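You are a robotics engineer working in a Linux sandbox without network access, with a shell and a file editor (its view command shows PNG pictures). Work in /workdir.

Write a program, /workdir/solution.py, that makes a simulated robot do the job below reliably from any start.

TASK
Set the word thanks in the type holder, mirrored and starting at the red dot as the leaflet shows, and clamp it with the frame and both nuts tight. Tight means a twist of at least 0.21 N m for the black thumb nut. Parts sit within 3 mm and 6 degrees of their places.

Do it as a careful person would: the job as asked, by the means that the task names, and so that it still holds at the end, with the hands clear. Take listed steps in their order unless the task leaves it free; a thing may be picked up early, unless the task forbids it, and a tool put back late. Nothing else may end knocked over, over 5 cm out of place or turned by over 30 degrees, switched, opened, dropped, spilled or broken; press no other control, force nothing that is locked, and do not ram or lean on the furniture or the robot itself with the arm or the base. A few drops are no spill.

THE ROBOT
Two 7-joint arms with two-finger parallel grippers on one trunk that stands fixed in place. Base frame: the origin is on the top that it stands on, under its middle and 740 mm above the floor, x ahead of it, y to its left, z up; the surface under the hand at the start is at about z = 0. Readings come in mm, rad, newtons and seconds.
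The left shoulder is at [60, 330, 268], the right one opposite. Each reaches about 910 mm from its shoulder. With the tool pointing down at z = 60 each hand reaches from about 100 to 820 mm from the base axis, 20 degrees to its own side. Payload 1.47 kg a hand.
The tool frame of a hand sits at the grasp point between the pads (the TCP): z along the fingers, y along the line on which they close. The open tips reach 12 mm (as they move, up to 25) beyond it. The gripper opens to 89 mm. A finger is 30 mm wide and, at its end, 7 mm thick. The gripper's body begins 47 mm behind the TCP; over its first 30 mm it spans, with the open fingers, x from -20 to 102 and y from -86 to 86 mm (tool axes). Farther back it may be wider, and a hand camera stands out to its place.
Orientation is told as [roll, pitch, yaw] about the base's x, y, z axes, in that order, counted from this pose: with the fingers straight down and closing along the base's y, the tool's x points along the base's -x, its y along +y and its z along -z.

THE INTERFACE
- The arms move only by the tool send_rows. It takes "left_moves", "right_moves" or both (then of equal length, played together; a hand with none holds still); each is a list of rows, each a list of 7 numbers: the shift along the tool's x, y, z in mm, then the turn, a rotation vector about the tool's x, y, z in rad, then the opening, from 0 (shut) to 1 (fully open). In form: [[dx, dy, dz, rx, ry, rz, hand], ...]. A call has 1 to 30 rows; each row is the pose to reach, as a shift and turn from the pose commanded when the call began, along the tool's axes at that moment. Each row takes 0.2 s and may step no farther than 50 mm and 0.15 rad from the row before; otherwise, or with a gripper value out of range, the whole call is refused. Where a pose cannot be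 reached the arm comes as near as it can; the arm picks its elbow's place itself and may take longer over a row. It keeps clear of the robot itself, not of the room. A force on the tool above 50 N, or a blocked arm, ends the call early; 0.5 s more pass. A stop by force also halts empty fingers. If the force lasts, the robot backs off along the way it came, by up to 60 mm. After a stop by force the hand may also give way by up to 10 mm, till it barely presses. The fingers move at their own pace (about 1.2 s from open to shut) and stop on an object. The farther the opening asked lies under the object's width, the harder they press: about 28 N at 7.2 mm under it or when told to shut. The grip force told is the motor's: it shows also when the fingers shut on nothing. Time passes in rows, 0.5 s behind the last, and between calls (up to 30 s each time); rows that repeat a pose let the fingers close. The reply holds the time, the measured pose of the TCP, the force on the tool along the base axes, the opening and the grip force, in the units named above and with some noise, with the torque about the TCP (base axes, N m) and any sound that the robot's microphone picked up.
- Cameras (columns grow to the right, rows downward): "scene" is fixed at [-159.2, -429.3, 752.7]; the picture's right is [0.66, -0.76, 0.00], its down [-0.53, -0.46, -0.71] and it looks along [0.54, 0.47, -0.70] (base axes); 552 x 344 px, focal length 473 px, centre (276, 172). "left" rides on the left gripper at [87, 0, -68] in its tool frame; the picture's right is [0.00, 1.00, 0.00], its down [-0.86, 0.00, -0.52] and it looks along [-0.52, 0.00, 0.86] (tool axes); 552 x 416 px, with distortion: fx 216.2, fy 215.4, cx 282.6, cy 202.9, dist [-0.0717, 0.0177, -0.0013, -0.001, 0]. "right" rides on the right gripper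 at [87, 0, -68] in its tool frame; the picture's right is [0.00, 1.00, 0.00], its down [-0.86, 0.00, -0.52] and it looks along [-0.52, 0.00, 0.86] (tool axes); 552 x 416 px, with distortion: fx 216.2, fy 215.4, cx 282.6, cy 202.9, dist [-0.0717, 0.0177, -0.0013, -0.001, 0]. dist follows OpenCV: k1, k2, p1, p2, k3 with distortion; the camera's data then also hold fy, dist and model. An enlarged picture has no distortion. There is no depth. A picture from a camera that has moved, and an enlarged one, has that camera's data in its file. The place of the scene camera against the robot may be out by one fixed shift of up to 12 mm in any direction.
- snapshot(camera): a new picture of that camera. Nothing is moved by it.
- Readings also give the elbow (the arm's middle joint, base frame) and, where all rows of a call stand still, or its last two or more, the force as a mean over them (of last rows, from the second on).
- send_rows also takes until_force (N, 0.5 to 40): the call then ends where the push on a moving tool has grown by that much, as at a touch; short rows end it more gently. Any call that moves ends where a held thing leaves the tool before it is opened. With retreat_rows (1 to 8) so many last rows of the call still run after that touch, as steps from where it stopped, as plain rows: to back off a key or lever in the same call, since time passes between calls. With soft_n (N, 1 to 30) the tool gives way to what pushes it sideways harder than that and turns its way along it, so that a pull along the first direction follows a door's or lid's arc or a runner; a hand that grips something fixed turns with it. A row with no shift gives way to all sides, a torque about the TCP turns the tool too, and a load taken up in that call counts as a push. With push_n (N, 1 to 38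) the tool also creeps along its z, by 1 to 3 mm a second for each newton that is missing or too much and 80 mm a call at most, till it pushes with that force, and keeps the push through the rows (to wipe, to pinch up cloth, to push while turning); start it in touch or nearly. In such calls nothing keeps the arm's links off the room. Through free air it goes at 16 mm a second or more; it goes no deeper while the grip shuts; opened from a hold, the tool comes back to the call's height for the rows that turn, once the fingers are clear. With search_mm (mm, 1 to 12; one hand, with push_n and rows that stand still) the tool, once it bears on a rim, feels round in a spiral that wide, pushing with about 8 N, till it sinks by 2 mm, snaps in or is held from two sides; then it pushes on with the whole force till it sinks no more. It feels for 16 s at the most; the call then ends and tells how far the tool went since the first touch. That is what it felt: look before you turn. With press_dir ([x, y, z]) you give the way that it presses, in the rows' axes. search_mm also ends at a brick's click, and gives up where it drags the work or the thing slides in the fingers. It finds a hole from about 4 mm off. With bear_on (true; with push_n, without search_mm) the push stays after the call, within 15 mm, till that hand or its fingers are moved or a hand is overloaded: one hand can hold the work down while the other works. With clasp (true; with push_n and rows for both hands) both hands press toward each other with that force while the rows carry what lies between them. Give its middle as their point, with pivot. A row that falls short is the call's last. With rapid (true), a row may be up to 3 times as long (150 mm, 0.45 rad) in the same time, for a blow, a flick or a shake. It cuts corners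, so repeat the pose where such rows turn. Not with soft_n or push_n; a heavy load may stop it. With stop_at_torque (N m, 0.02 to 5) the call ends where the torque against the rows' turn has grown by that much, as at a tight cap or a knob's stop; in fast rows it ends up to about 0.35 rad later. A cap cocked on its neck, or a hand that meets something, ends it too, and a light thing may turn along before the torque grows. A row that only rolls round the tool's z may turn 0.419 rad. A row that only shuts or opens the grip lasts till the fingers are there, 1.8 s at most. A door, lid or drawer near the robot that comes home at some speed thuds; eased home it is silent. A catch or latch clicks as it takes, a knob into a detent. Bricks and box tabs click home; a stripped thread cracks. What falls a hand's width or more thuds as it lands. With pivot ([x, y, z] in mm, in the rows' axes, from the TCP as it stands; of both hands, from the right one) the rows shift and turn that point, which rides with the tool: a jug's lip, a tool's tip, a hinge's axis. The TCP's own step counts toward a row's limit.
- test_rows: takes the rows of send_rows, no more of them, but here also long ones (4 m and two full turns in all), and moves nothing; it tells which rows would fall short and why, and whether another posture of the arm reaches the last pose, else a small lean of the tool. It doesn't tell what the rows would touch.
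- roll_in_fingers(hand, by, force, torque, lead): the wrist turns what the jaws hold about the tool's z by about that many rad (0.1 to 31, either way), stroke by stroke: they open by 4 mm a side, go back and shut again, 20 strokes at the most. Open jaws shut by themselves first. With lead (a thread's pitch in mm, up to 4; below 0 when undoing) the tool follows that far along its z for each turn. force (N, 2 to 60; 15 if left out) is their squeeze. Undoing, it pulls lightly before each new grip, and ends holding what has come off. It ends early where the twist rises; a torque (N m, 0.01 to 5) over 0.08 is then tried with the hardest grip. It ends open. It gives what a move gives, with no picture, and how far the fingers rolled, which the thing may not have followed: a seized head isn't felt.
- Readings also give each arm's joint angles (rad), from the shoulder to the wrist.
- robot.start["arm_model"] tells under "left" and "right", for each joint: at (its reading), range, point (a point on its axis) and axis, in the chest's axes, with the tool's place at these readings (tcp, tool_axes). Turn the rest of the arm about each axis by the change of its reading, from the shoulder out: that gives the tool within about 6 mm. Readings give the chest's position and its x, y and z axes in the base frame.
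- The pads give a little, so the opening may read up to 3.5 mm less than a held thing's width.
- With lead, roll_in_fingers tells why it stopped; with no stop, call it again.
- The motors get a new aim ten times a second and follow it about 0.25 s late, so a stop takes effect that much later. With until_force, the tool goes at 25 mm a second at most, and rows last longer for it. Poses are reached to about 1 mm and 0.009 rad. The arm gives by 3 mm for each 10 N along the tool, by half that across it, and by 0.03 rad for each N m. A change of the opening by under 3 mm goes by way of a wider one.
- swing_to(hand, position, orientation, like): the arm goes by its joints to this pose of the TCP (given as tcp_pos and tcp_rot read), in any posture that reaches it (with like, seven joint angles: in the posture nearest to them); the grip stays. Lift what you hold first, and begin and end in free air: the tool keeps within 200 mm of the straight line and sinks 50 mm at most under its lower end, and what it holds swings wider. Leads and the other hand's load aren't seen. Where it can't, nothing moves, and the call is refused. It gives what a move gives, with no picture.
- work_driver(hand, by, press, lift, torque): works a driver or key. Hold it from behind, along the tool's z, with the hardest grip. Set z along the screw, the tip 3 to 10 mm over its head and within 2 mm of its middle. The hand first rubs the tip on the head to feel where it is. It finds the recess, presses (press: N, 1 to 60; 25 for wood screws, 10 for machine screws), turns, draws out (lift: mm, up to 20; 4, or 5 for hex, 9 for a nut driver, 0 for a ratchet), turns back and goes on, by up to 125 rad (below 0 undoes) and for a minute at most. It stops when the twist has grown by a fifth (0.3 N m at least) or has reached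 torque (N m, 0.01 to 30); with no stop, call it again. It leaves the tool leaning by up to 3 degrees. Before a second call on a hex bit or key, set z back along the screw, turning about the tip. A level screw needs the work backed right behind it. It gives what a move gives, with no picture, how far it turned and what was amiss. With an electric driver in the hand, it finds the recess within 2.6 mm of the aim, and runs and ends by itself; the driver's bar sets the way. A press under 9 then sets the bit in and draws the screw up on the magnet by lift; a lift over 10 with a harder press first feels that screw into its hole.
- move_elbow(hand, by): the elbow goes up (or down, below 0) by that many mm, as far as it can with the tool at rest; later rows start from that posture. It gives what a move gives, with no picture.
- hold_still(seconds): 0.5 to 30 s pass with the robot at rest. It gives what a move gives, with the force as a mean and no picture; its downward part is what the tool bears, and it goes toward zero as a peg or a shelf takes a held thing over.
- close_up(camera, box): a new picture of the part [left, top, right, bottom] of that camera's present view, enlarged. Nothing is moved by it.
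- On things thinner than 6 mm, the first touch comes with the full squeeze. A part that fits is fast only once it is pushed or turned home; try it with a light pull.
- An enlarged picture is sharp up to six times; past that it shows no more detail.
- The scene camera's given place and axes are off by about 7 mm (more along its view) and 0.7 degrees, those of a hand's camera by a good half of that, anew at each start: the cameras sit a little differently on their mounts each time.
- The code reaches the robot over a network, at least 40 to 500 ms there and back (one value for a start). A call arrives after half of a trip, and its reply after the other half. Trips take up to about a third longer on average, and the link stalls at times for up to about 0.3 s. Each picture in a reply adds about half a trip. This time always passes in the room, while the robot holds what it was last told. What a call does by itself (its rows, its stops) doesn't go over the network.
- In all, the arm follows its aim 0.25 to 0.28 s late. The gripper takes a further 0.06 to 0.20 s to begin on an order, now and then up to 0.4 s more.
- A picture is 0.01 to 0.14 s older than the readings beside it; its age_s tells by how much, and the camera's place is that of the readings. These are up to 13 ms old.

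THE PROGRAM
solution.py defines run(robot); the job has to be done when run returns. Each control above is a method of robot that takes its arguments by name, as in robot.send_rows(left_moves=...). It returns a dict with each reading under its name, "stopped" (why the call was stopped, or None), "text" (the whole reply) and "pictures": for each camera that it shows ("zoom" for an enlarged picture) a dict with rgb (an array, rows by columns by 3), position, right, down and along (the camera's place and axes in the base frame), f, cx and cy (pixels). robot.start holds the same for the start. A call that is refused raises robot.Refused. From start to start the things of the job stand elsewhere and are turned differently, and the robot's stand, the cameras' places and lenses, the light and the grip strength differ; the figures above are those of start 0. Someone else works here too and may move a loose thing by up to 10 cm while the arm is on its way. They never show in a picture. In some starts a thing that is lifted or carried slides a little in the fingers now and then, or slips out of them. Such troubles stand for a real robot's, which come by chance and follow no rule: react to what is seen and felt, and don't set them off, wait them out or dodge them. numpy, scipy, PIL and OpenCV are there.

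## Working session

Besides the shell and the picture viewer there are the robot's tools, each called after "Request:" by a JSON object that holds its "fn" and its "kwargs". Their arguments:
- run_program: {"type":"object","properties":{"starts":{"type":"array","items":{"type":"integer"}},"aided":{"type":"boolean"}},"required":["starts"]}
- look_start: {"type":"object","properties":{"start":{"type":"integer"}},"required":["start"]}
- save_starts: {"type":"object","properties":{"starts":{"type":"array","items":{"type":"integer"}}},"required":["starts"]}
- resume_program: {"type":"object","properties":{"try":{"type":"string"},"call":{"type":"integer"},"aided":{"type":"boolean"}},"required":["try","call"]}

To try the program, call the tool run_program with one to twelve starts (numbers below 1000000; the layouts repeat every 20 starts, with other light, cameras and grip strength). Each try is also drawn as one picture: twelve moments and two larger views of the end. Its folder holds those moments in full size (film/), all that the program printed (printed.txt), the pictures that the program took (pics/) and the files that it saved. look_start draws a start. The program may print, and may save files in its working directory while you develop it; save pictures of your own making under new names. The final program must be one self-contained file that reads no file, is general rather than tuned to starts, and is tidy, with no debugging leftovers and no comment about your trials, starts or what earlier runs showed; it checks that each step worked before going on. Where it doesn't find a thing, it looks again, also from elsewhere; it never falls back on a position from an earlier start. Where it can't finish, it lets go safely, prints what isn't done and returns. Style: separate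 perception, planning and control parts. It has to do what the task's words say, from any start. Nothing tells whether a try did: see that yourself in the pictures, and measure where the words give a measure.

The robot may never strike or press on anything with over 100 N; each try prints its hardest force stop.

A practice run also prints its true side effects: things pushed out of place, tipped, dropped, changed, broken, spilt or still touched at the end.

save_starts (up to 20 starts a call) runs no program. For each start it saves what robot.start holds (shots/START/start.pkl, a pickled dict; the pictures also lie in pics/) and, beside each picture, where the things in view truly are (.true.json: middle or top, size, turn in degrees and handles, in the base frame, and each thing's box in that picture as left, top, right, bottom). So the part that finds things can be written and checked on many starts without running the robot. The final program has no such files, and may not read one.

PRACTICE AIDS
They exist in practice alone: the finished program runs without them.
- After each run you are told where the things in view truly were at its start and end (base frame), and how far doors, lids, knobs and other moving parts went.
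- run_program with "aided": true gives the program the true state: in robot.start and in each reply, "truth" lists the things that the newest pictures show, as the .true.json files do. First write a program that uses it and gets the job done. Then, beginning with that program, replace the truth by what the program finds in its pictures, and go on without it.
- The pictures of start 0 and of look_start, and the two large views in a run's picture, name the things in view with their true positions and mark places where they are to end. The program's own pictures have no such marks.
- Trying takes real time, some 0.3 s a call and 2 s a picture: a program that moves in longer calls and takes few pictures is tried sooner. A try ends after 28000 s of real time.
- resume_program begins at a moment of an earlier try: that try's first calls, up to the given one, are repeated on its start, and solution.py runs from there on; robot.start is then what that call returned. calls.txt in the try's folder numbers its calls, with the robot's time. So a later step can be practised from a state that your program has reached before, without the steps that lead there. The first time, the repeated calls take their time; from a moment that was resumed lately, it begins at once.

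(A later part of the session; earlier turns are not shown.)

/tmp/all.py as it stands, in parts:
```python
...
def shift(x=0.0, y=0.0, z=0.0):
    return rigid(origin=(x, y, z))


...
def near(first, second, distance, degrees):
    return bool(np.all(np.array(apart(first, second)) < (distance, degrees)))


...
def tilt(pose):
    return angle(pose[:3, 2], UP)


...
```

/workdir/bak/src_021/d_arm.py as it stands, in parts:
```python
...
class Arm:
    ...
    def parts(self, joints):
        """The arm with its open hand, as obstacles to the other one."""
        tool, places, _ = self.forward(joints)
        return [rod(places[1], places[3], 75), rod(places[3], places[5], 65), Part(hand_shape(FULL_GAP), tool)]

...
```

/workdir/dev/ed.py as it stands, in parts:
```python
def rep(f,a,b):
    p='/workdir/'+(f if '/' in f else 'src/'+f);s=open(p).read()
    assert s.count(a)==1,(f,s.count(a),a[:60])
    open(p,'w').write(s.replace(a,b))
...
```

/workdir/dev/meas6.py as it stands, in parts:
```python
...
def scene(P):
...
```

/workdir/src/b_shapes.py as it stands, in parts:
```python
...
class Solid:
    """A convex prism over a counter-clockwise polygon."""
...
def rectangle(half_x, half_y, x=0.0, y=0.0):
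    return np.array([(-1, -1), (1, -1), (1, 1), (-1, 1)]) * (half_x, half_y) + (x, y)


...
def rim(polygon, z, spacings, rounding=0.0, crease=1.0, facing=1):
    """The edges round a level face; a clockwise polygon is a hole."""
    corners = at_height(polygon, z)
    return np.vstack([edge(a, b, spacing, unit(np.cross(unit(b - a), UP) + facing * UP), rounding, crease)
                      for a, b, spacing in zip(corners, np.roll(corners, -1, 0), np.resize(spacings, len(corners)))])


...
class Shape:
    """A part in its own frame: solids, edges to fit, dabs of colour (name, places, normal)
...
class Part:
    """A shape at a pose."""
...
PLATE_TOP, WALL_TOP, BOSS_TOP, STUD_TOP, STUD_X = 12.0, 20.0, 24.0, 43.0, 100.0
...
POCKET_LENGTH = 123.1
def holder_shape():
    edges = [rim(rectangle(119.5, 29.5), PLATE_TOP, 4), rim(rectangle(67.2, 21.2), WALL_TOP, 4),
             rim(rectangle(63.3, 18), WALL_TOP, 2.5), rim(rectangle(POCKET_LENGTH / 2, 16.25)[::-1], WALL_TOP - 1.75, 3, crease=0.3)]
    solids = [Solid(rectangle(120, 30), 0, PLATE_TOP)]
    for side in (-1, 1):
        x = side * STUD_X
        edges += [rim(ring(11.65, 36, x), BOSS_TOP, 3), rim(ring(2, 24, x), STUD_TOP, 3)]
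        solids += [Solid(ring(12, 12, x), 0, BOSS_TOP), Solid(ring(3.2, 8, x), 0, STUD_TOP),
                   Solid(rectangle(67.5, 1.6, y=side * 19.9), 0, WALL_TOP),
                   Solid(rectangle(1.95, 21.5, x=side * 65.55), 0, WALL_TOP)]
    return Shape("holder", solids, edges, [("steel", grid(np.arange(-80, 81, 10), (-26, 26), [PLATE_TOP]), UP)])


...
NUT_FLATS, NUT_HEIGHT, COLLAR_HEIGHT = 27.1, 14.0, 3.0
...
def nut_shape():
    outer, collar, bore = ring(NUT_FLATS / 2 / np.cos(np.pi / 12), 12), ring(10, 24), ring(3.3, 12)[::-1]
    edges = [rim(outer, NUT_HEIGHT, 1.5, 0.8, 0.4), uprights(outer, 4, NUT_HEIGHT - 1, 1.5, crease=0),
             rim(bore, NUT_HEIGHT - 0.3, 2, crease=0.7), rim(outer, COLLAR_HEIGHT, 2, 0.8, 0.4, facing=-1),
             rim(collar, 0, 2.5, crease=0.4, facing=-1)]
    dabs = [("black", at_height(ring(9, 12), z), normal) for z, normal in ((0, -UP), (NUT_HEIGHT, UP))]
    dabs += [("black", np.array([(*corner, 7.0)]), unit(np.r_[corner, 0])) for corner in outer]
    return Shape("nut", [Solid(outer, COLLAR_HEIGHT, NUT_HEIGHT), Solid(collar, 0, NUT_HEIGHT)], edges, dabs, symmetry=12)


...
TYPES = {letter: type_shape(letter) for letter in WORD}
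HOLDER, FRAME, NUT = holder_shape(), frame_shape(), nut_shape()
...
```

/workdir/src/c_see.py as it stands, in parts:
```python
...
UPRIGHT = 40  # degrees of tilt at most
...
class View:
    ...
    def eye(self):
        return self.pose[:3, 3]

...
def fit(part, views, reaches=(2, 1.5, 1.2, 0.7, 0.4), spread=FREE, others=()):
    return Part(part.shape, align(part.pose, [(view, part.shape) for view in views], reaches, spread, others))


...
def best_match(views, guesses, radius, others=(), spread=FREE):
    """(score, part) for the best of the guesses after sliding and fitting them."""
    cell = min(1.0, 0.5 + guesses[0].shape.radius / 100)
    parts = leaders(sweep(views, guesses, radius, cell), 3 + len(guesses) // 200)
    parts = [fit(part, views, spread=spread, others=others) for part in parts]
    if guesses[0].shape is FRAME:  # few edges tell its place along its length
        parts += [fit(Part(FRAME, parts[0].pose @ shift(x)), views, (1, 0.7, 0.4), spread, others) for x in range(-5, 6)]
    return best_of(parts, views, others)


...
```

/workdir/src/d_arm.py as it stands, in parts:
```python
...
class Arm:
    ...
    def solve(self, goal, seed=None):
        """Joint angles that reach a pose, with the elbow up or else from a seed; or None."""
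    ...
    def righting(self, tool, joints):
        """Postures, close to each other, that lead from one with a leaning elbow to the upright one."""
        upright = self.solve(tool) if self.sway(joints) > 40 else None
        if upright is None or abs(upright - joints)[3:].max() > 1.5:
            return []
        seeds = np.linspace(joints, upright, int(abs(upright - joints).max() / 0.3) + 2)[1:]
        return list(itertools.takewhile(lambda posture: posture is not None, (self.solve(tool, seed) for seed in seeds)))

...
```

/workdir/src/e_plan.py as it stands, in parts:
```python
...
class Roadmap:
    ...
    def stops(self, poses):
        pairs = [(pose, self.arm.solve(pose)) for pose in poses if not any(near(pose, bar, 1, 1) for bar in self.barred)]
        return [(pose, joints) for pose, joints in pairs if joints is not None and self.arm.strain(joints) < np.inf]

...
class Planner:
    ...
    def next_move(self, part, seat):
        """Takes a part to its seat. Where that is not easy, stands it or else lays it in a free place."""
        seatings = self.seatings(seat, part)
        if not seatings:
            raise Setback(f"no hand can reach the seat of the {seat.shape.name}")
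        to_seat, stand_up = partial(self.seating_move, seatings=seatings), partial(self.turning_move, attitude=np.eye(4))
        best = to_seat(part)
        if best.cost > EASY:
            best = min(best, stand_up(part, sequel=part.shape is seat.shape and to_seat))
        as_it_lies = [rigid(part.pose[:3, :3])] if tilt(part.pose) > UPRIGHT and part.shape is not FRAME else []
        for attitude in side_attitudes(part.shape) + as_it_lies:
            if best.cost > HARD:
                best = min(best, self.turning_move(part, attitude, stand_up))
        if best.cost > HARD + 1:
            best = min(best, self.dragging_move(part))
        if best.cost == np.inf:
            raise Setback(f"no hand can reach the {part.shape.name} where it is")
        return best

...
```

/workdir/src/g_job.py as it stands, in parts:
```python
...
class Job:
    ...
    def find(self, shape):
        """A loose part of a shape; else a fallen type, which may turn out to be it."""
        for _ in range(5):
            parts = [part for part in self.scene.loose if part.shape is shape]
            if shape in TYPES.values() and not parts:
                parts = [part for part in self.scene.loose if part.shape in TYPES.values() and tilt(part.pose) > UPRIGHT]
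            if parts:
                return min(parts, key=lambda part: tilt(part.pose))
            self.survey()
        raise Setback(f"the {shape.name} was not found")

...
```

```bash
cd /workdir; python3 - <<'E'
exec(open('/workdir/dev/ed.py').read())
rep('b_shapes.py',"""             rim(rectangle(63.3, 18), WALL_TOP, 2.5), rim(rectangle(POCKET_LENGTH / 2, 16.25)[::-1], WALL_TOP - 1.75, 3, crease=0.3)]""",
"""             rim(rectangle(63.3, 18), WALL_TOP, 2.5),
             rim(rectangle(POCKET_LENGTH / 2, 16.25)[::-1], WALL_TOP - 1.75, 3, crease=0.3)]""")
rep('b_shapes.py',"""    return Shape("nut", [Solid(outer, COLLAR_HEIGHT, NUT_HEIGHT), Solid(collar, 0, NUT_HEIGHT)], edges, dabs, symmetry=12)""",
"""    solids = [Solid(outer, COLLAR_HEIGHT, NUT_HEIGHT), Solid(collar, 0, NUT_HEIGHT)]
    return Shape("nut", solids, edges, dabs, symmetry=12)""")
rep('c_see.py',"""        parts += [fit(Part(FRAME, parts[0].pose @ shift(x)), views, (1, 0.7, 0.4), spread, others) for x in range(-5, 6)]""",
"""        parts += [fit(Part(FRAME, parts[0].pose @ shift(x)), views, (1, 0.7, 0.4), spread, others)
                  for x in range(-5, 6)]""")
rep('d_arm.py',"""        return list(itertools.takewhile(lambda posture: posture is not None, (self.solve(tool, seed) for seed in seeds)))""",
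"""        postures = (self.solve(tool, seed) for seed in seeds)
        return list(itertools.takewhile(lambda posture: posture is not None, postures))""")
rep('e_plan.py',"""        pairs = [(pose, self.arm.solve(pose)) for pose in poses if not any(near(pose, bar, 1, 1) for bar in self.barred)]""",
"""        pairs = [(pose, self.arm.solve(pose)) for pose in poses
                 if not any(near(pose, bar, 1, 1) for bar in self.barred)]""")
rep('e_plan.py',"""        to_seat, stand_up = partial(self.seating_move, seatings=seatings), partial(self.turning_move, attitude=np.eye(4))""",
"""        to_seat = partial(self.seating_move, seatings=seatings)
        stand_up = partial(self.turning_move, attitude=np.eye(4))""")
rep('g_job.py',"""                parts = [part for part in self.scene.loose if part.shape in TYPES.values() and tilt(part.pose) > UPRIGHT]""",
"""                parts = [part for part in self.scene.loose
                         if part.shape in TYPES.values() and tilt(part.pose) > UPRIGHT]""")
E
dev/build.sh dev/z_debug.py; cat dev/sum.py; cat dev/lg.sh; ls runs | tail -5
```

```text
2191 solution.py
import sys,glob,re,collections
# sum.py RUNPREFIX : one line per run + setbacks
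for d in sorted(glob.glob('/workdir/runs/'+sys.argv[1]+'*'),key=lambda d:int(d.split('start')[1])):
    L=open(d+'/log.txt').read().split('\n');m=collections.defaultdict(list);g=0;pl=[];tw=[]
    for l in L:
        w=l.split()
        if len(w)>3 and w[1]=='SEE':
            q=float(re.search(r' (\d\.\d\d) ',l).group(1))
            if w[2] in('inspect','measure_load','measure_holder','sees'):m[w[2].split('_')[-1][:3]+':'+w[3][0]].append((q,w[0]))
        x=re.search(r'gap [\d.]+ ([\d.]+)',l)
        if x:g=max(g,float(x.group(1)))
        if ' PLAN ' in l:pl.append((w[3] if w[2]=='letter' else w[2][0])+('' if ' None ' in l else '*'))
    print(d.split('_')[-1],'grip',g,''.join(pl),' '.join('%s %.2f@%s'%(k,*min(v)) for k,v in m.items() if min(v)[0]<.7))
    for l in L:
        if 'SETBACK' in l or 'sound' in l or 'heard' in l or 'Error' in l:print('   ',re.sub(' +',' ',l)[:200])
#!/bin/bash
# lg.sh rundir from to : log lines by call number
awk -v a=$2 -v b=$3 '$1+0>=a && $1+0<=b' /workdir/runs/$1/log.txt | grep -v " rest<" | sed 's/  */ /g; s/\[ /[/g; s/array(//g' | cut -c1-${4:-170}
032_start71
032_start72
032_start77
033_start82
033_start85
```

Request:
{"fn": "run_program", "kwargs": {"starts": [87,99], "aided": true}}

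```text
start 87: the program ran to its end; ended at 1286 s after 620 calls; force stops 0; side effects: none; picture: runs/034_start87/film.png
truly, at the start (base frame, mm): type holder middle [327.0, -30.0, 30.0], turned -91.0 degrees; letter t type middle [370.0, 173.0, 25.0], turned 94.0 degrees; letter h type middle [267.0, -185.0, 25.0], turned -13.0 degrees; letter a type middle [250.0, 57.0, 25.0], turned -79.0 degrees; letter n type middle [231.0, -245.0, 25.0], turned 54.0 degrees; letter k type middle [373.0, 248.0, 25.0], turned -179.0 degrees; letter s type middle [195.0, 249.0, 8.0], turned -44.0 degrees; blue clamp frame middle [452.0, -32.0, 21.0], turned -91.0 degrees; black thumb nut middle [389.0, -111.0, 15.0], turned -175.0 degrees; black thumb nut middle [367.0, -273.0, 15.0], turned -14.0 degrees; leaflet middle [635.0, -10.0, 133.0], turned -90.0 degrees; type project board middle [367.0, -31.0, 9.0], turned -91.0 degrees
truly, at the end (base frame, mm): type holder middle [326.0, -33.0, 30.0], turned -91.0 degrees; letter t type middle [325.0, -86.0, 37.0], turned -91.0 degrees; letter h type middle [325.0, -65.0, 37.0], turned -91.0 degrees; letter a type middle [326.0, -42.0, 37.0], turned -91.0 degrees; letter n type middle [326.0, -20.0, 37.0], turned -91.0 degrees; letter k type middle [327.0, 0.0, 37.0], turned -90.0 degrees; letter s type middle [327.0, 18.0, 37.0], turned -90.0 degrees; blue clamp frame middle [326.0, -34.0, 34.0], turned -91.0 degrees; black thumb nut middle [327.0, 67.0, 44.0], turned -157.0 degrees; black thumb nut middle [325.0, -133.0, 44.0], turned -5.0 degrees
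Setback: the letter A is no longer where it was.
The word is set and clamped.

start 99: the program ran to its end; ended at 2026 s after 1119 calls; force stops 0; side effects: none; picture: runs/034_start99/film.png
truly, at the start (base frame, mm): type holder middle [182.0, 84.0, 30.0], turned 50.0 degrees; letter t type middle [324.0, 294.0, 25.0], turned 125.0 degrees; letter h type middle [106.0, -69.0, 21.0], turned 117.0 degrees; letter a type middle [137.0, 229.0, 25.0], turned -58.0 degrees; letter n type middle [116.0, -154.0, 23.0], turned -100.0 degrees; letter k type middle [272.0, 363.0, 25.0], turned 102.0 degrees; letter s type middle [172.0, 349.0, 25.0], turned -171.0 degrees; blue clamp frame middle [355.0, 90.0, 21.0], turned -90.0 degrees; black thumb nut middle [265.0, -104.0, 15.0], turned 86.0 degrees; black thumb nut middle [241.0, -201.0, 15.0], turned 167.0 degrees; leaflet middle [542.0, 100.0, 133.0], turned -90.0 degrees; type project board middle [270.0, 90.0, 9.0], turned -90.0 degrees
truly, at the end (base frame, mm): type holder middle [183.0, 85.0, 29.0], turned 49.0 degrees; letter t type middle [218.0, 125.0, 37.0], turned 49.0 degrees; letter h type middle [203.0, 110.0, 37.0], turned -131.0 degrees; letter a type middle [188.0, 92.0, 37.0], turned 49.0 degrees; letter n type middle [174.0, 76.0, 37.0], turned 49.0 degrees; letter k type middle [161.0, 60.0, 37.0], turned 49.0 degrees; letter s type middle [149.0, 47.0, 37.0], turned 49.0 degrees; blue clamp frame middle [184.0, 86.0, 34.0], turned -131.0 degrees; black thumb nut middle [248.0, 161.0, 44.0], turned 134.0 degrees; black thumb nut middle [117.0, 10.0, 44.0], turned -143.0 degrees
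Setback: no free way for the right hand.
Setback: the left hand's move ended early (stopped in row 5 (left hand): the arm was block
The word is set and clamped.
```

```bash
cd /workdir; python3 dev/sum.py 034; grep -n "PLAN\|SETBACK\|TRUTH" runs/034_start99/log.txt | cut -c1-220
```

```text
start87 grip 28.6 THAANKS*S*Sfnn see:l 0.00@117
    117 SETBACK the letter A is no longer where it was
start99 grip 26.6 TH*HA*AN*NNK*KS*S*S*S*Sfnn*n ins:l 0.45@437
    91 SETBACK no free way for the right hand
    292 SETBACK the left hand's move ended early (stopped in row 5 (left hand): the arm was blocked (hand on something outside); the commanded pose is now the measured one)
1:1 TRUTH black thumb nut [ 241. -201.   15.] yaw 167.0 tilt 0
33:37 PLAN letter T [324.6 292.9  24.9] right cost 0.97 w 22.0 weak 0.00 tooltilt 0 None cpu 0.7
66:70 TRUTH letter t type [217. 124.  37.] yaw 50.0 tilt 0
71:73 PLAN letter H [104.6 -70.1  22.1] right cost 2.35 w 24.0 weak 0.36 tooltilt 37 (array([ 361.9, -109.7,    8. ]), 0) cpu 2.3
90:91 SETBACK no free way for the right hand
101:102 TRUTH letter h type [261.  70.  25.] yaw 30.0 tilt 0
127:128 PLAN letter H [259.4  69.1  24.9] left cost 0.79 w 22.0 weak 0.00 tooltilt 0 None cpu 0.5
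164:165 TRUTH letter h type [202. 109.  37.] yaw -130.0 tilt 0
169:168 PLAN letter A [135.7 228.5  24.9] right cost 1.77 w 22.0 weak 0.42 tooltilt 23 (array([ 322.2, -169.9,    8. ]), 0) cpu 2.2
211:210 TRUTH letter a type [ 322. -170.   25.] yaw 90.0 tilt 0
216:213 PLAN letter A [ 322.3 -170.2   25.1] right cost 0.62 w 22.0 weak 0.00 tooltilt 0 None cpu 0.2
246:243 TRUTH letter a type [188.  91.  37.] yaw 50.0 tilt 0
251:246 PLAN letter N [ 115.6 -155.5   22.2] left cost 2.08 w 21.0 weak 0.37 tooltilt 23 (array([ 361.9, -109.7,    8. ]), 0) cpu 1.9
291:286 TRUTH leaflet [553.  98. 137.] yaw -88.0 tilt 3
294:288 TRUTH letter n type [ 363. -109.   25.] yaw -90.0 tilt 0
296:289 TRUTH leaflet [566. 102. 142.] yaw -89.0 tilt 7
300:291 PLAN letter N [ 362.3 -108.7   25.1] right cost 0.76 w 22.0 weak 0.00 tooltilt 0 None cpu 0.5
301:292 TRUTH leaflet [552. 104. 133.] yaw -89.0 tilt 0
303:292 SETBACK the left hand's move ended early (stopped in row 5 (left hand): the arm was blocked (hand on something outside); the commanded pose is now the measured one)
323:313 PLAN letter N [ 364.7 -109.    24.9] right cost 0.82 w 22.0 weak 0.00 tooltilt 0 None cpu 0.4
360:350 TRUTH letter n type [173.  75.  37.] yaw 50.0 tilt 0
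365:353 PLAN letter K [271.  365.2  24.6] left cost 1.84 w 22.0 weak 0.41 tooltilt 23 (array([360. , 290.3,   8. ]), 0) cpu 2.4
397:385 TRUTH letter k type [360. 290.  25.] yaw 90.0 tilt 0
402:388 PLAN letter K [360.1 290.4  24.8] left cost 0.78 w 22.0 weak 0.00 tooltilt 0 None cpu 0.2
436:422 TRUTH letter k type [160.  59.  37.] yaw 50.0 tilt 0
441:425 PLAN letter S [170.6 351.   24.7] left cost 4.45 w 0 weak 0.00 tooltilt 45 (array([203.9, 373.2,   7.7]), 0) cpu 3.2
473:458 PLAN letter S [172.7 349.5  24.6] left cost 4.44 w 0 weak 0.00 tooltilt 45 (array([211.9, 357.4,   7.6]), 0) cpu 3.3
494:479 TRUTH letter s type [197. 353.  16.] yaw 174.0 tilt 90
498:481 PLAN letter S [196.4 354.4  16.2] left cost 3.04 w 32.0 weak 0.43 tooltilt 22 (array([241.4,   6.7,  16.2]), 90) cpu 6.9
523:506 TRUTH letter s type [242. -10.  16.] yaw -160.0 tilt 90
528:509 PLAN letter S [240.9 -10.7  16.3] left cost 2.51 w 22.0 weak 0.75 tooltilt 37 (array([ 361.9, -109.7,    8. ]), 0) cpu 1.4
557:538 TRUTH letter s type [ 363. -109.   25.] yaw -180.0 tilt 0
562:541 PLAN letter S [ 362.7 -109.2   25. ] left cost 1.11 w 22.0 weak 0.00 tooltilt 0 None cpu 0.5
604:583 TRUTH letter s type [149.  46.  37.] yaw 50.0 tilt 0
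609:586 PLAN frame [356.7  90.4  20.5] left cost 0.94 w 44.0 weak 0.30 tooltilt 0 None cpu 0.1
633:610 TRUTH blue clamp frame [183.  85.  34.] yaw -131.0 tilt 0
638:613 PLAN nut [ 263.9 -102.5   14.9] right cost 1.10 w 27.1 weak 0.00 tooltilt 0 None cpu 3.3
669:644 TRUTH black thumb nut [248. 161.  50.] yaw 154.0 tilt 0
731:703 TRUTH black thumb nut [248. 161.  45.] yaw -56.0 tilt 0
757:727 PLAN nut [ 239.8 -199.    17.6] left cost 2.07 w 27.1 weak 0.24 tooltilt 2 (array([360.3, 230.3,   8. ]), 0) cpu 7.2
767:736 PLAN nut [ 240.6 -200.8   15.1] left cost 1.82 w 27.1 weak 0.00 tooltilt 0 None cpu 6.7
801:770 TRUTH black thumb nut [118.   9.  50.] yaw -116.0 tilt 0
1041:1007 TRUTH black thumb nut [118.  10.  45.] yaw 65.0 tilt 0
```

View /workdir/runs/034_start99/film.png

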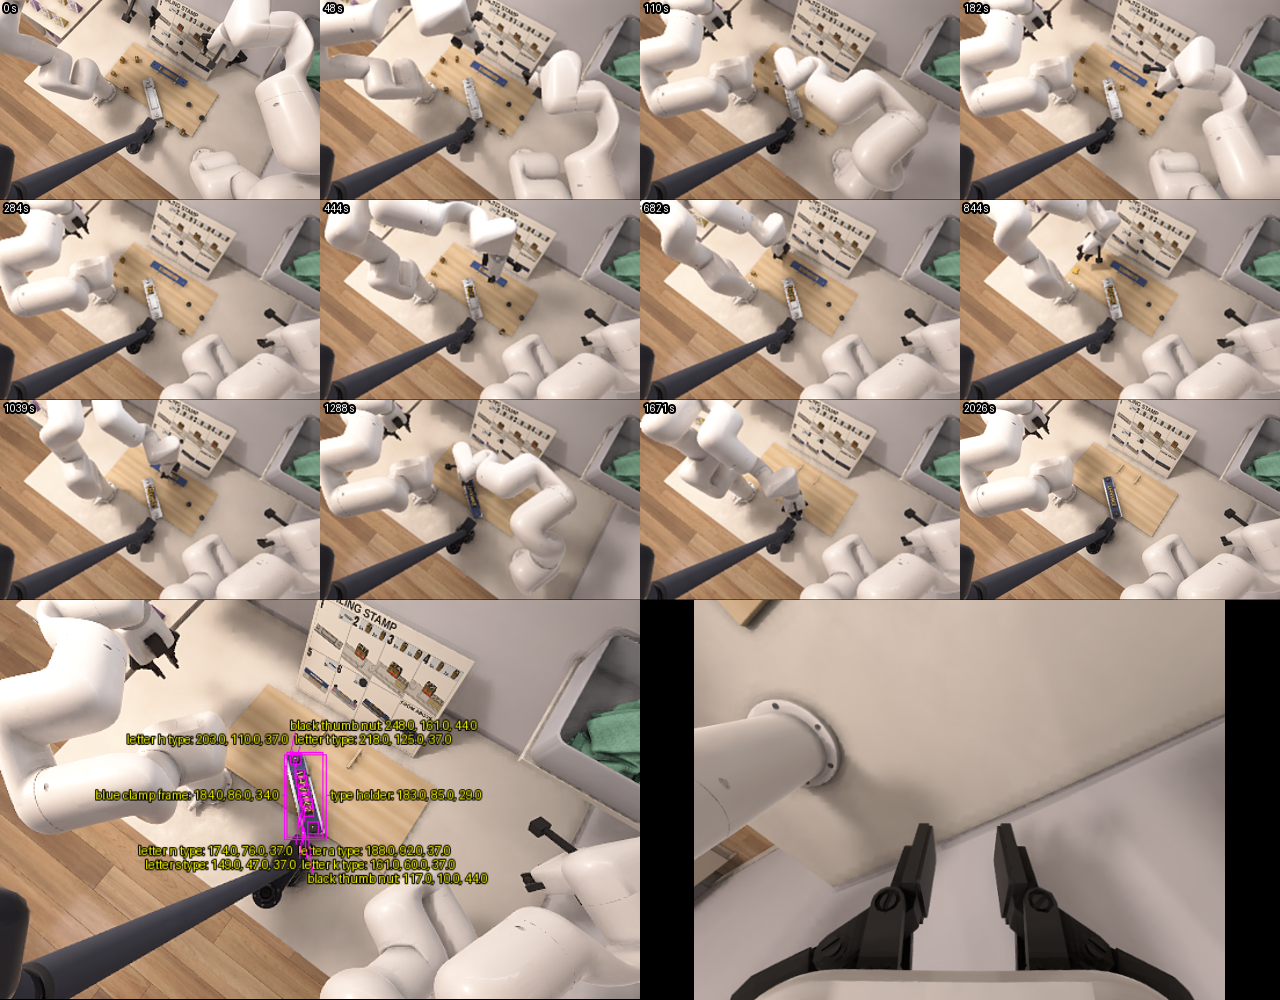

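```bash
cd /workdir; dev/lg.sh 034_start99 246 296 260; echo; dev/lg.sh 034_start99 73 104 220
```

```text
246 SEE look_in_seat letter A 0.97 [7.5 -0.3 12. 0. 0. -0. ] tilt 0.0 cpu 0.0 ('err', [-0.7, -0.3, -0. ]))
246 PLAN letter N [115.6 -155.5 22.2] left cost 2.08 w 21.0 weak 0.37 tooltilt 23 ([361.9, -109.7, 8. ]), 0) cpu 1.9
247 421 travel<park r [278. -229.2 220. ] F [-0.1 0. -0.1] Tz -0.01 gap 34.5 0.1 [-0. 2.7 -1.6] 
248 423 travel<park r [271.9 -452.8 219.6] F [-0.9 0.2 -0.2] Tz 0.0 gap 34.5 0.1 [-0. 2.7 -1.6] 
249 424 set_gap<approach l [217.6 517.9 219.9] F [0. -0.6 0.1] Tz 0.0 gap 31.2 0.1 
250 429 follow<travel l [284.7 398.9 232.9] F [-0.1 0.3 -0.1] Tz 0.0 gap 31.2 0.1 
251 431 right_elbow<follow l [283. 397.5 231.2] F [0. 0. -0.3] Tz -0.01 gap 31.2 0.1 [0.1 2.7 0.9] 
252 432 right_elbow<follow l [282.8 397.9 231.1] F [0.3 -0.1 0. ] Tz -0.02 gap 31.2 0.0 [0. 2.7 1. ] 
253 434 follow<travel l [283.6 247.5 219.8] F [-0.8 0.8 0.7] Tz 0.01 gap 31.2 0.0 
254 436 right_elbow<follow l [284.4 247. 221.4] F [0. 0.3 -0.3] Tz 0.01 gap 31.2 0.1 [0.2 2.7 1.4] 
255 437 right_elbow<follow l [284.4 246.7 221.3] F [-0.5 0.1 0.3] Tz 0.02 gap 31.2 0.0 [0. 2.7 1.5] 
256 439 follow<travel l [285.4 174.3 229.5] F [0.7 0.6 0.8] Tz 0.0 gap 31.2 0.1 
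257 442 follow<travel l [288.4 104.4 228.1] F [-0.5 -0.5 -0.3] Tz -0.06 gap 31.2 0.0 
258 444 follow<travel l [274.3 27.3 216.6] F [-0.6 0.1 -0.5] Tz 0.03 gap 31.2 0.0 
259 447 follow<travel l [243.8 -47.9 189.6] F [0.1 0.6 -0.6] Tz -0.02 gap 31.2 0.1 
260 449 follow<travel l [194.2 -115.4 150.9] F [0.4 1. 0.8] Tz -0.03 gap 31.2 0.1 
261 452 follow<travel l [138.5 -164.7 102.4] F [0.5 0.1 -0.1] Tz 0.02 gap 31.2 0.1 
263 SEE inspect letter N 0.95 [120.4 -152.6 5.9 -13.7 -16.8 79.5] tilt 20.0 cpu 0.2 ('err', [-1.4, 1.3, -0.1]))
264 455 move<reach_in l [124.6 -155. 62.5] F [0.6 -0.3 -0.4] Tz -0.04 gap 31.2 0.0 
266 457 move<trim l [124.3 -157.2 62.5] F [-0.9 0.1 0.4] Tz 0.03 gap 31.2 0.0 
268 SEE sees letter N 0.97 moved [0.8 -0.3 -0.2]
269 462 feel<reach_in l [112. -154.8 36.2] F [-0.4 -0.6 0. ] Tz -0.03 gap 31.2 0.0 
271 464 move<trim l [113.3 -154.6 36.5] F [-0.2 0.3 0.4] Tz 0.01 gap 31.2 0.0 
273 466 move<trim l [112.6 -153.4 36.5] F [0.7 -0.3 -0.4] Tz 0.0 gap 31.2 0.1 
275 469 set_gap<pick l [112.6 -153.5 36.5] F [0.1 0. -0.4] Tz 0.03 gap 21.1 26.1 
276 470 move<pick l [113.3 -152.6 58.1] F [-0.7 0.2 -1.9] Tz -0.01 gap 21.1 25.7 
277 475 follow<travel l [88. -112.1 66.7] F [0.2 0.4 -1. ] Tz 0.04 gap 21.1 26.0 
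278 477 follow<travel l [116.9 -116.2 67.1] F [0.1 -0.4 -0.8] Tz -0.01 gap 21.1 25.7 
279 480 follow<travel l [199.5 -145.5 65.9] F [0.2 -0.5 -1.7] Tz -0.03 gap 21.1 26.0 
280 482 follow<travel l [290. -140.6 131.4] F [-0.7 0.3 -2.3] Tz -0.01 gap 21.1 25.8 
281 485 follow<travel l [344.4 -122.2 190. ] F [-0.4 -0.4 -2.1] Tz 0.0 gap 21.1 25.7 
282 487 follow<travel l [363.5 -110.7 98. ] F [0.5 -0.4 -1.5] Tz -0.03 gap 21.1 25.8 
283 488 follow<travel l [365.5 -109.7 63.6] F [0.7 0.8 -2.3] Tz 0.04 gap 21.1 25.6 the left wrist leant on something, up to 6 N
285 SEE measure_load letter N 0.96 [-19. 0.1 24.2 -33.6 -33.6 85.4] tilt 43.0 cpu 0.6 ('err', [-1.3, 0.1, 0.5]))
286 TRUTH leaflet [553. 98. 137.] yaw -88.0 tilt 3
286 493 feel<put_down l [366.3 -109.6 43.7] F [0.1 -0.6 -1.8] Tz 0.0 gap 21.1 26.1 the left wrist leant on something, up to 8 N
287 495 feel<put_down l [366. -109.9 40.1] F [0.4 0.4 0.5] Tz -0.01 gap 21.1 25.6 the left wrist leant on something, up to 10 N | stopped in row 8 (left hand): touch
288 TRUTH letter n type [363. -109. 25.] yaw -90.0 tilt 0
288 496 set_gap<release l [364.3 -109.5 39.9] F [-0.4 0.1 0.5] Tz -0.02 gap 32.7 0.1 the left wrist leant on something, up to 4 N
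289 TRUTH leaflet [566. 102. 142.] yaw -89.0 tilt 7
289 498 move<release l [414.9 -111.1 89.9] F [0. -0.1 -0.8] Tz -0.04 gap 32.7 0.1 
291 SEE inspect letter N 0.95 [362.3 -108.7 8.1 0. 0. 90. ] tilt 0.0 cpu 0.3 ('err', [-0.7, 0.3, 0.1]))
291 PLAN letter N [362.3 -108.7 25.1] right cost 0.76 w 22.0 weak 0.00 tooltilt 0 None cpu 0.5
292 TRUTH leaflet [552. 104. 133.] yaw -89.0 tilt 0
292 505 follow<travel l [437.4 -76.8 139.7] F [-0.8 0.6 1. ] Tz -0.01 gap 32.7 0.0 the left wrist leant on something, up to 16 N | stops so far: 1 | stopped in row 5 (left hand): the arm was blocked (hand on something outside)
292 SETBACK the left hand's move ended early (stopped in row 5 (left hand): the arm was blocked (hand on something outside); the commanded pose is now the measured one)
293 509 follow<travel l [402. 0.9 259. ] F [-1. 0.3 -0.5] Tz 0.01 gap 32.7 0.0 the left wrist leant on something, up to 17 N | stops so far: 1
294 511 follow<travel l [314.1 114.9 314.2] F [-0.4 0.2 -0.4] Tz 0.0 gap 32.7 0.0 stops so far: 1
295 513 follow<travel l [270.2 170.8 299.9] F [0.1 -1. -0.3] Tz -0.02 gap 32.7 0.1 stops so far: 1
296 515 set_gap<survey l [270.4 170.6 300.1] F [-0.2 -0.1 -0.7] Tz -0.03 gap 88.7 0.0 stops so far: 1

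73 SEE look_in_seat letter T 0.95 [52.3 -0.6 12. -0. -0. -0. ] tilt 0.0 cpu 0.0 ('err', [-0.9, -0.1, -0. ]))
73 PLAN letter H [104.6 -70.1 22.1] right cost 2.35 w 24.0 weak 0.36 tooltilt 37 ([361.9, -109.7, 8. ]), 0) cpu 2.3
74 117 follow<travel r [199. 83.6 117.3] F [0.2 -0.4 -0.3] Tz 0.0 gap 34.6 0.0 
75 120 follow<travel r [187. 48.5 106.8] F [0. 0.5 0.4] Tz 0.01 gap 34.6 0.0 
76 122 follow<travel r [171. 13.9 103.6] F [0.8 -0.1 -0.3] Tz 0.02 gap 34.6 0.2 
77 125 follow<travel r [152.7 -18. 105.4] F [-1.1 0.5 -0.1] Tz 0.01 gap 34.6 0.0 
78 127 follow<travel r [139.4 -34.7 91.8] F [0.4 0. 0.3] Tz -0.01 gap 34.6 0.0 
80 SEE inspect letter H 0.95 [110.9 -65.8 4.7 -11. -17.6 116.2] tilt 17.3 cpu 0.3 ('err', [0.3, 1. , -0.1]))
81 130 move<reach_in r [127.9 -56.5 59.6] F [0.8 -0.1 -0.5] Tz -0.03 gap 34.6 0.0 
83 133 move<trim r [125.9 -57.6 59.5] F [1.2 0.2 -0.1] Tz -0.01 gap 34.6 0.1 
85 SEE sees letter H 0.97 moved [-0. 0.1 0. ]
86 137 feel<reach_in r [111.1 -65.8 37.3] F [0.7 -0.8 -0.6] Tz 0.0 gap 34.6 0.2 
88 139 move<trim r [112. -65.5 37.3] F [0.2 -0.5 -0.6] Tz -0.01 gap 34.6 0.1 
90 142 set_gap<pick r [111.6 -65. 37.3] F [-1.5 1.7 -0.2] Tz 0.01 gap 23.9 26.2 
91 144 move<pick r [136.3 -51.7 83. ] F [0.2 0.1 -1.6] Tz 0.01 gap 23.9 26.2 
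91 SETBACK no free way for the right hand
92 153 move<let_go r [158.5 -41.4 119.2] F [-0.4 -0.2 -2.2] Tz 0.04 gap 23.9 26.0 
93 158 follow<travel r [182.9 -11. 76.9] F [0.4 0. -0.9] Tz -0.01 gap 23.9 26.3 
94 160 follow<travel r [289.8 -2.8 69.2] F [-0.2 0.4 -2.8] Tz -0.01 gap 23.9 25.7 
95 162 follow<travel r [271.6 50.9 59.4] F [-0.2 0.7 -1.9] Tz 0.0 gap 23.9 26.0 
96 164 follow<travel r [265.3 59.3 60.2] F [-0.8 -0.3 -1.9] Tz -0.05 gap 23.9 25.1 
98 SEE measure_load letter H 0.97 [-17.7 -0. 27.6 -40.6 -40.6 83.2] tilt 52.1 cpu 0.4 ('err', [-0.1, 0.5, -0.5]))
99 167 move<set_down r [266.3 60. 60.8] F [0.5 0.9 -1.5] Tz 0.0 gap 23.9 25.8 
100 169 feel<put_down r [265.5 60.4 42.7] F [0.6 1.4 -1.8] Tz -0.02 gap 23.9 26.0 
101 171 feel<put_down r [266.9 60.8 38.9] F [0.4 -0.1 -0.1] Tz -0.01 gap 23.9 26.1 stopped in row 8 (right hand): touch
102 TRUTH letter h type [261. 70. 25.] yaw 30.0 tilt 0
102 173 set_gap<release r [266.8 59.6 38.7] F [0.2 0.1 -0.1] Tz -0.01 gap 35.8 0.0 
103 174 move<release r [295.2 12. 83.7] F [0.5 -0.4 -1.1] Tz -0.02 gap 35.8 0.0 
```

```bash
cd /workdir; cat dev/lib.py
```

```text
import glob,pickle,sys,os
for f in sorted(glob.glob('/workdir/src/*.py')): exec(compile(open(f).read(),f,'exec'))
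np.set_printoptions(precision=2,suppress=True,linewidth=170)
def load(d):
    L=pickle.load(open(d+'/log.pkl','rb'));cams={s:Camera(L['start'][s]) for s in('left','right')}
    for e in L['log']:
        e['view']=View(e['pic'],cams[e['h']],e['gap']);e['view'].rgb=e['pic']['rgb'];cams[e['h']].compare(e['view'].reported_tool,e['pose'])
    L['cams']=cams;return L
def draw(view,parts=(),text='',hand=False,sc=1):
    im=np.ascontiguousarray(view.rgb if hasattr(view,'rgb') else view.colours.astype(np.uint8)).copy()
    if sc!=1:im=cv2.resize(im,None,fx=sc,fy=sc,interpolation=cv2.INTER_CUBIC)
    for k,p in enumerate(parts):
        pl,_,w=facing_edges(p,view.eye)
        for (u,v),ww in zip((view.pixels(moved(p.pose,pl))+.5)*sc-.5,w):
            if abs(u)+abs(v)<1e4:cv2.circle(im,(int(u*16),int(v*16)),14,[(255,0,0),(0,255,0),(0,0,255),(255,0,255)][k%4] if ww>.45 else (0,255,255),-1,cv2.LINE_AA,4)
    if hand:
        for s in hand_shape(round(view.gap)).solids:
            c=moved(view.tool,s.corners)
            if (moved(inverse(view.pose),c)[:,2]>10).all():cv2.polylines(im,[cv2.convexHull(np.int32(view.pixels(c)*sc))],True,(0,255,0))
    cv2.putText(im,text,(4,16),0,0.55,(255,0,0),2);return im
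def mont(ims,cols,w=460,out='/workdir/dev/m.png'):
    ims=[cv2.resize(i,(w,int(w*417/552)),interpolation=cv2.INTER_AREA) for i in ims]
    while len(ims)%cols:ims.append(ims[0]*0)
    cv2.imwrite(out,np.vstack([np.hstack(ims[k:k+cols]) for k in range(0,len(ims),cols)])[...,::-1])
DATA=sorted(glob.glob('/workdir/runs/00[89]_*'),key=lambda d:int(d.split('start')[1]))
def loadcal(d):
    L=load(d);f=d+'/mounts.pkl'
    if not os.path.exists(f):
        for s in('left','right'):calibrate([e['view'] for e in L['log'] if e['tag']=='fingers' and e['h']==s])
        pickle.dump({s:c.mount for s,c in L['cams'].items()},open(f,'wb'))
    for s,m in pickle.load(open(f,'rb')).items():L['cams'][s].mount=m
    return L
def smalls(L):
    for e in L['log']:
        if 'letter' in e['tag'] or 'nut' in e['tag']:
            v=e['view'];t=min([t for t in L['truth'] if t['name']==e['tag']],key=lambda t:length(v.pixels(np.array(t['centre']))-v.size/2))
            if length(v.eye-t['centre'])<330:yield v,t,(NUT if 'nut' in t['name'] else TYPES[t['name'].split()[1].upper()])
def views(d):
    import types
    V=pickle.load(open(d+'/views.pkl','rb'));fs=sorted(glob.glob(d+'/pics/*zoom*.png'),key=lambda f:int(os.path.basename(f).split('_')[0]));o={}
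    for v,f in zip(V,fs):
        p=dict(v['pic'],rgb=cv2.imread(f)[...,::-1]);w=View(p,types.SimpleNamespace(mount=v['mount'],offset=v['offset']),v['gap']);w.rgb=p['rgb'];o[v['n']]=w
    return o
def offline(start,board):
    "Job with fake robot, scene from truth-ish board (x,y)"
    import types
    r=types.SimpleNamespace(Refused=KeyError,start=pickle.load(open('/workdir/shots/%d/start.pkl'%start,'rb')));j=Job(r);j.scene.board=Part(BOARD,shift(*board));return j
def put(hand,pose):
    hand.reading=dict(hand.reading);s=hand.side;hand.aim=pose
    hand.reading[s+'_tcp_pos']=pose[:3,3];hand.reading[s+'_tcp_rot']=Rotation.from_matrix((pose@DOWN)[:3,:3]).as_euler('xyz');hand.reading[s+'_joint angles']=hand.arm.solve(pose)
def restore(run,n,tag=None):
    "Job at a dumped state"
    import types
    D=pickle.load(open('/workdir/runs/'+run+'/states.pkl','rb'));S=[s for s in D['states'] if s['n']==n and (tag is None or tag in s['tag'])][-1]
    SH={s.name:s for s in[*TYPES.values(),NUT,FRAME,HOLDER,BOARD]};P=lambda p:p and Part(SH[p[0]],p[1])
    j=Job(types.SimpleNamespace(start=D['start'],Refused=KeyError));sc=j.scene;sc.board=P(S['board']);sc.holder=P(S['holder']);sc.loose=[P(p) for p in S['loose']]
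    for k,p in S['seated']:sc.fill(SEATS[k],P(p).carried(sc.holder.pose))
    for h,d in zip(j.hands,S['hands']):h.aim,h.load,h.opening,h.reading=d['aim'],P(d['load']),d['opening'],d['reading']
    if 'part' in S:S['part']=min(sc.loose,key=lambda p:apart(p.pose,S['part'][1])[0])
    return j,S
SHAPES={s.name:s for s in[*TYPES.values(),NUT,FRAME,HOLDER,BOARD]}
def setview(e):
    import types
    p=dict(e['pic'],rgb=cv2.imread(e['file'])[...,::-1]);w=View(p,types.SimpleNamespace(mount=e['mount'],offset=e['offset']),e['gap']);w.rgb=p['rgb'];return w
def dataset(*who):return [e for e in pickle.load(open('/workdir/dev/set.pkl','rb')) if not who or e['who'] in who]
```

```bash
cd /workdir; grep -c "leant" runs/0[23]*/log.txt | grep -v ":0"; grep -h "leant" runs/03[1-3]*/log.txt | sed 's/  */ /g' | cut -c1-220 | head -40; cat runs/03[1-4]*/log.txt | grep -v "SEE\|PLAN\|TRUTH\|SETBACK" | sed 's/.*gap [0-9.-]* [0-9.-]* *//; s/\[[^]]*\]//; s/[0-9.]\+/#/g' | sort | uniq -c | sort -rn | head -40
```

```text
runs/021_start26/log.txt:1
runs/025_start58/log.txt:4
runs/025_start59/log.txt:1
runs/027_start68/log.txt:2
runs/034_start99/log.txt:6
   8798 
   1296  
    678 stops so far: #
    465 head pan, tilt: 
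     90 stopped in row # (left hand): touch
     74 stopped in row # (right hand): touch
     56  stops so far: #
     42  head pan, tilt: [#, #]
     21 stopped in row # (right hand): the torque grew by the amount asked
     18 END cpu #
     13 stopped in row # (left hand): the torque grew by the amount asked
     12 stopped in row # (left hand): the held thing left the tool
      8 stops so far: # | stopped in row # (left hand): touch
      8 stopped in row # (right hand): the held thing left the tool
      6 the right tool went since the first touch:  | stopped in row # (right hand): it sank and bears again, or is held from two sides
      4 stops so far: # | stopped in row # (left hand): the torque grew by the amount asked
      3 the left wrist leant on something, up to # N
      3 right hand out of reach, approached as far as the arm can: row # (row #: the arm would meet the other arm; short by # mm and # rad)
      3 head pan, tilt:  | stopped in row # (right hand): touch
      3 head pan, tilt:  | stopped in row # (right hand): the torque grew by the amount asked
      2 stops so far: # | stopped in row # (right hand): the torque grew by the amount asked
      2 head pan, tilt:  | stopped in row # (left hand): the torque grew by the amount asked
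      1 the right tool went since the first touch:  | stops so far: # | stopped in row # (right hand): it sank and bears again, or is held from two sides
      1 the right tool went since the first touch:  | head pan, tilt: [#, #] | stopped in row # (right hand): it sank and bears again, or is held from two sides
      1 the right tool went since the first touch:  | head pan, tilt: [#, #]
      1 the left wrist leant on something, up to # N | stops so far: # | stopped in row # (left hand): the arm was blocked (hand on something outside)
      1 the left wrist leant on something, up to # N | stops so far: #
      1 the left wrist leant on something, up to # N | stopped in row # (left hand): touch
      1 the left tool went since the first touch:  | stops so far: # | stopped in row # (left hand): it sank and bears again, or is held from two sides
      1 stops so far: # | stopped in row # (right hand): touch
      1 right hand out of reach, approached as far as the arm can: row # (row #: the arm would meet the robot's body; short by # mm and # rad)
      1 left hand out of reach, approached as far as the arm can: row # (row #: the arm would meet the other arm; short by # mm and # rad)
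      1 head pan, tilt:  | stopped in row # (left hand): touch
```

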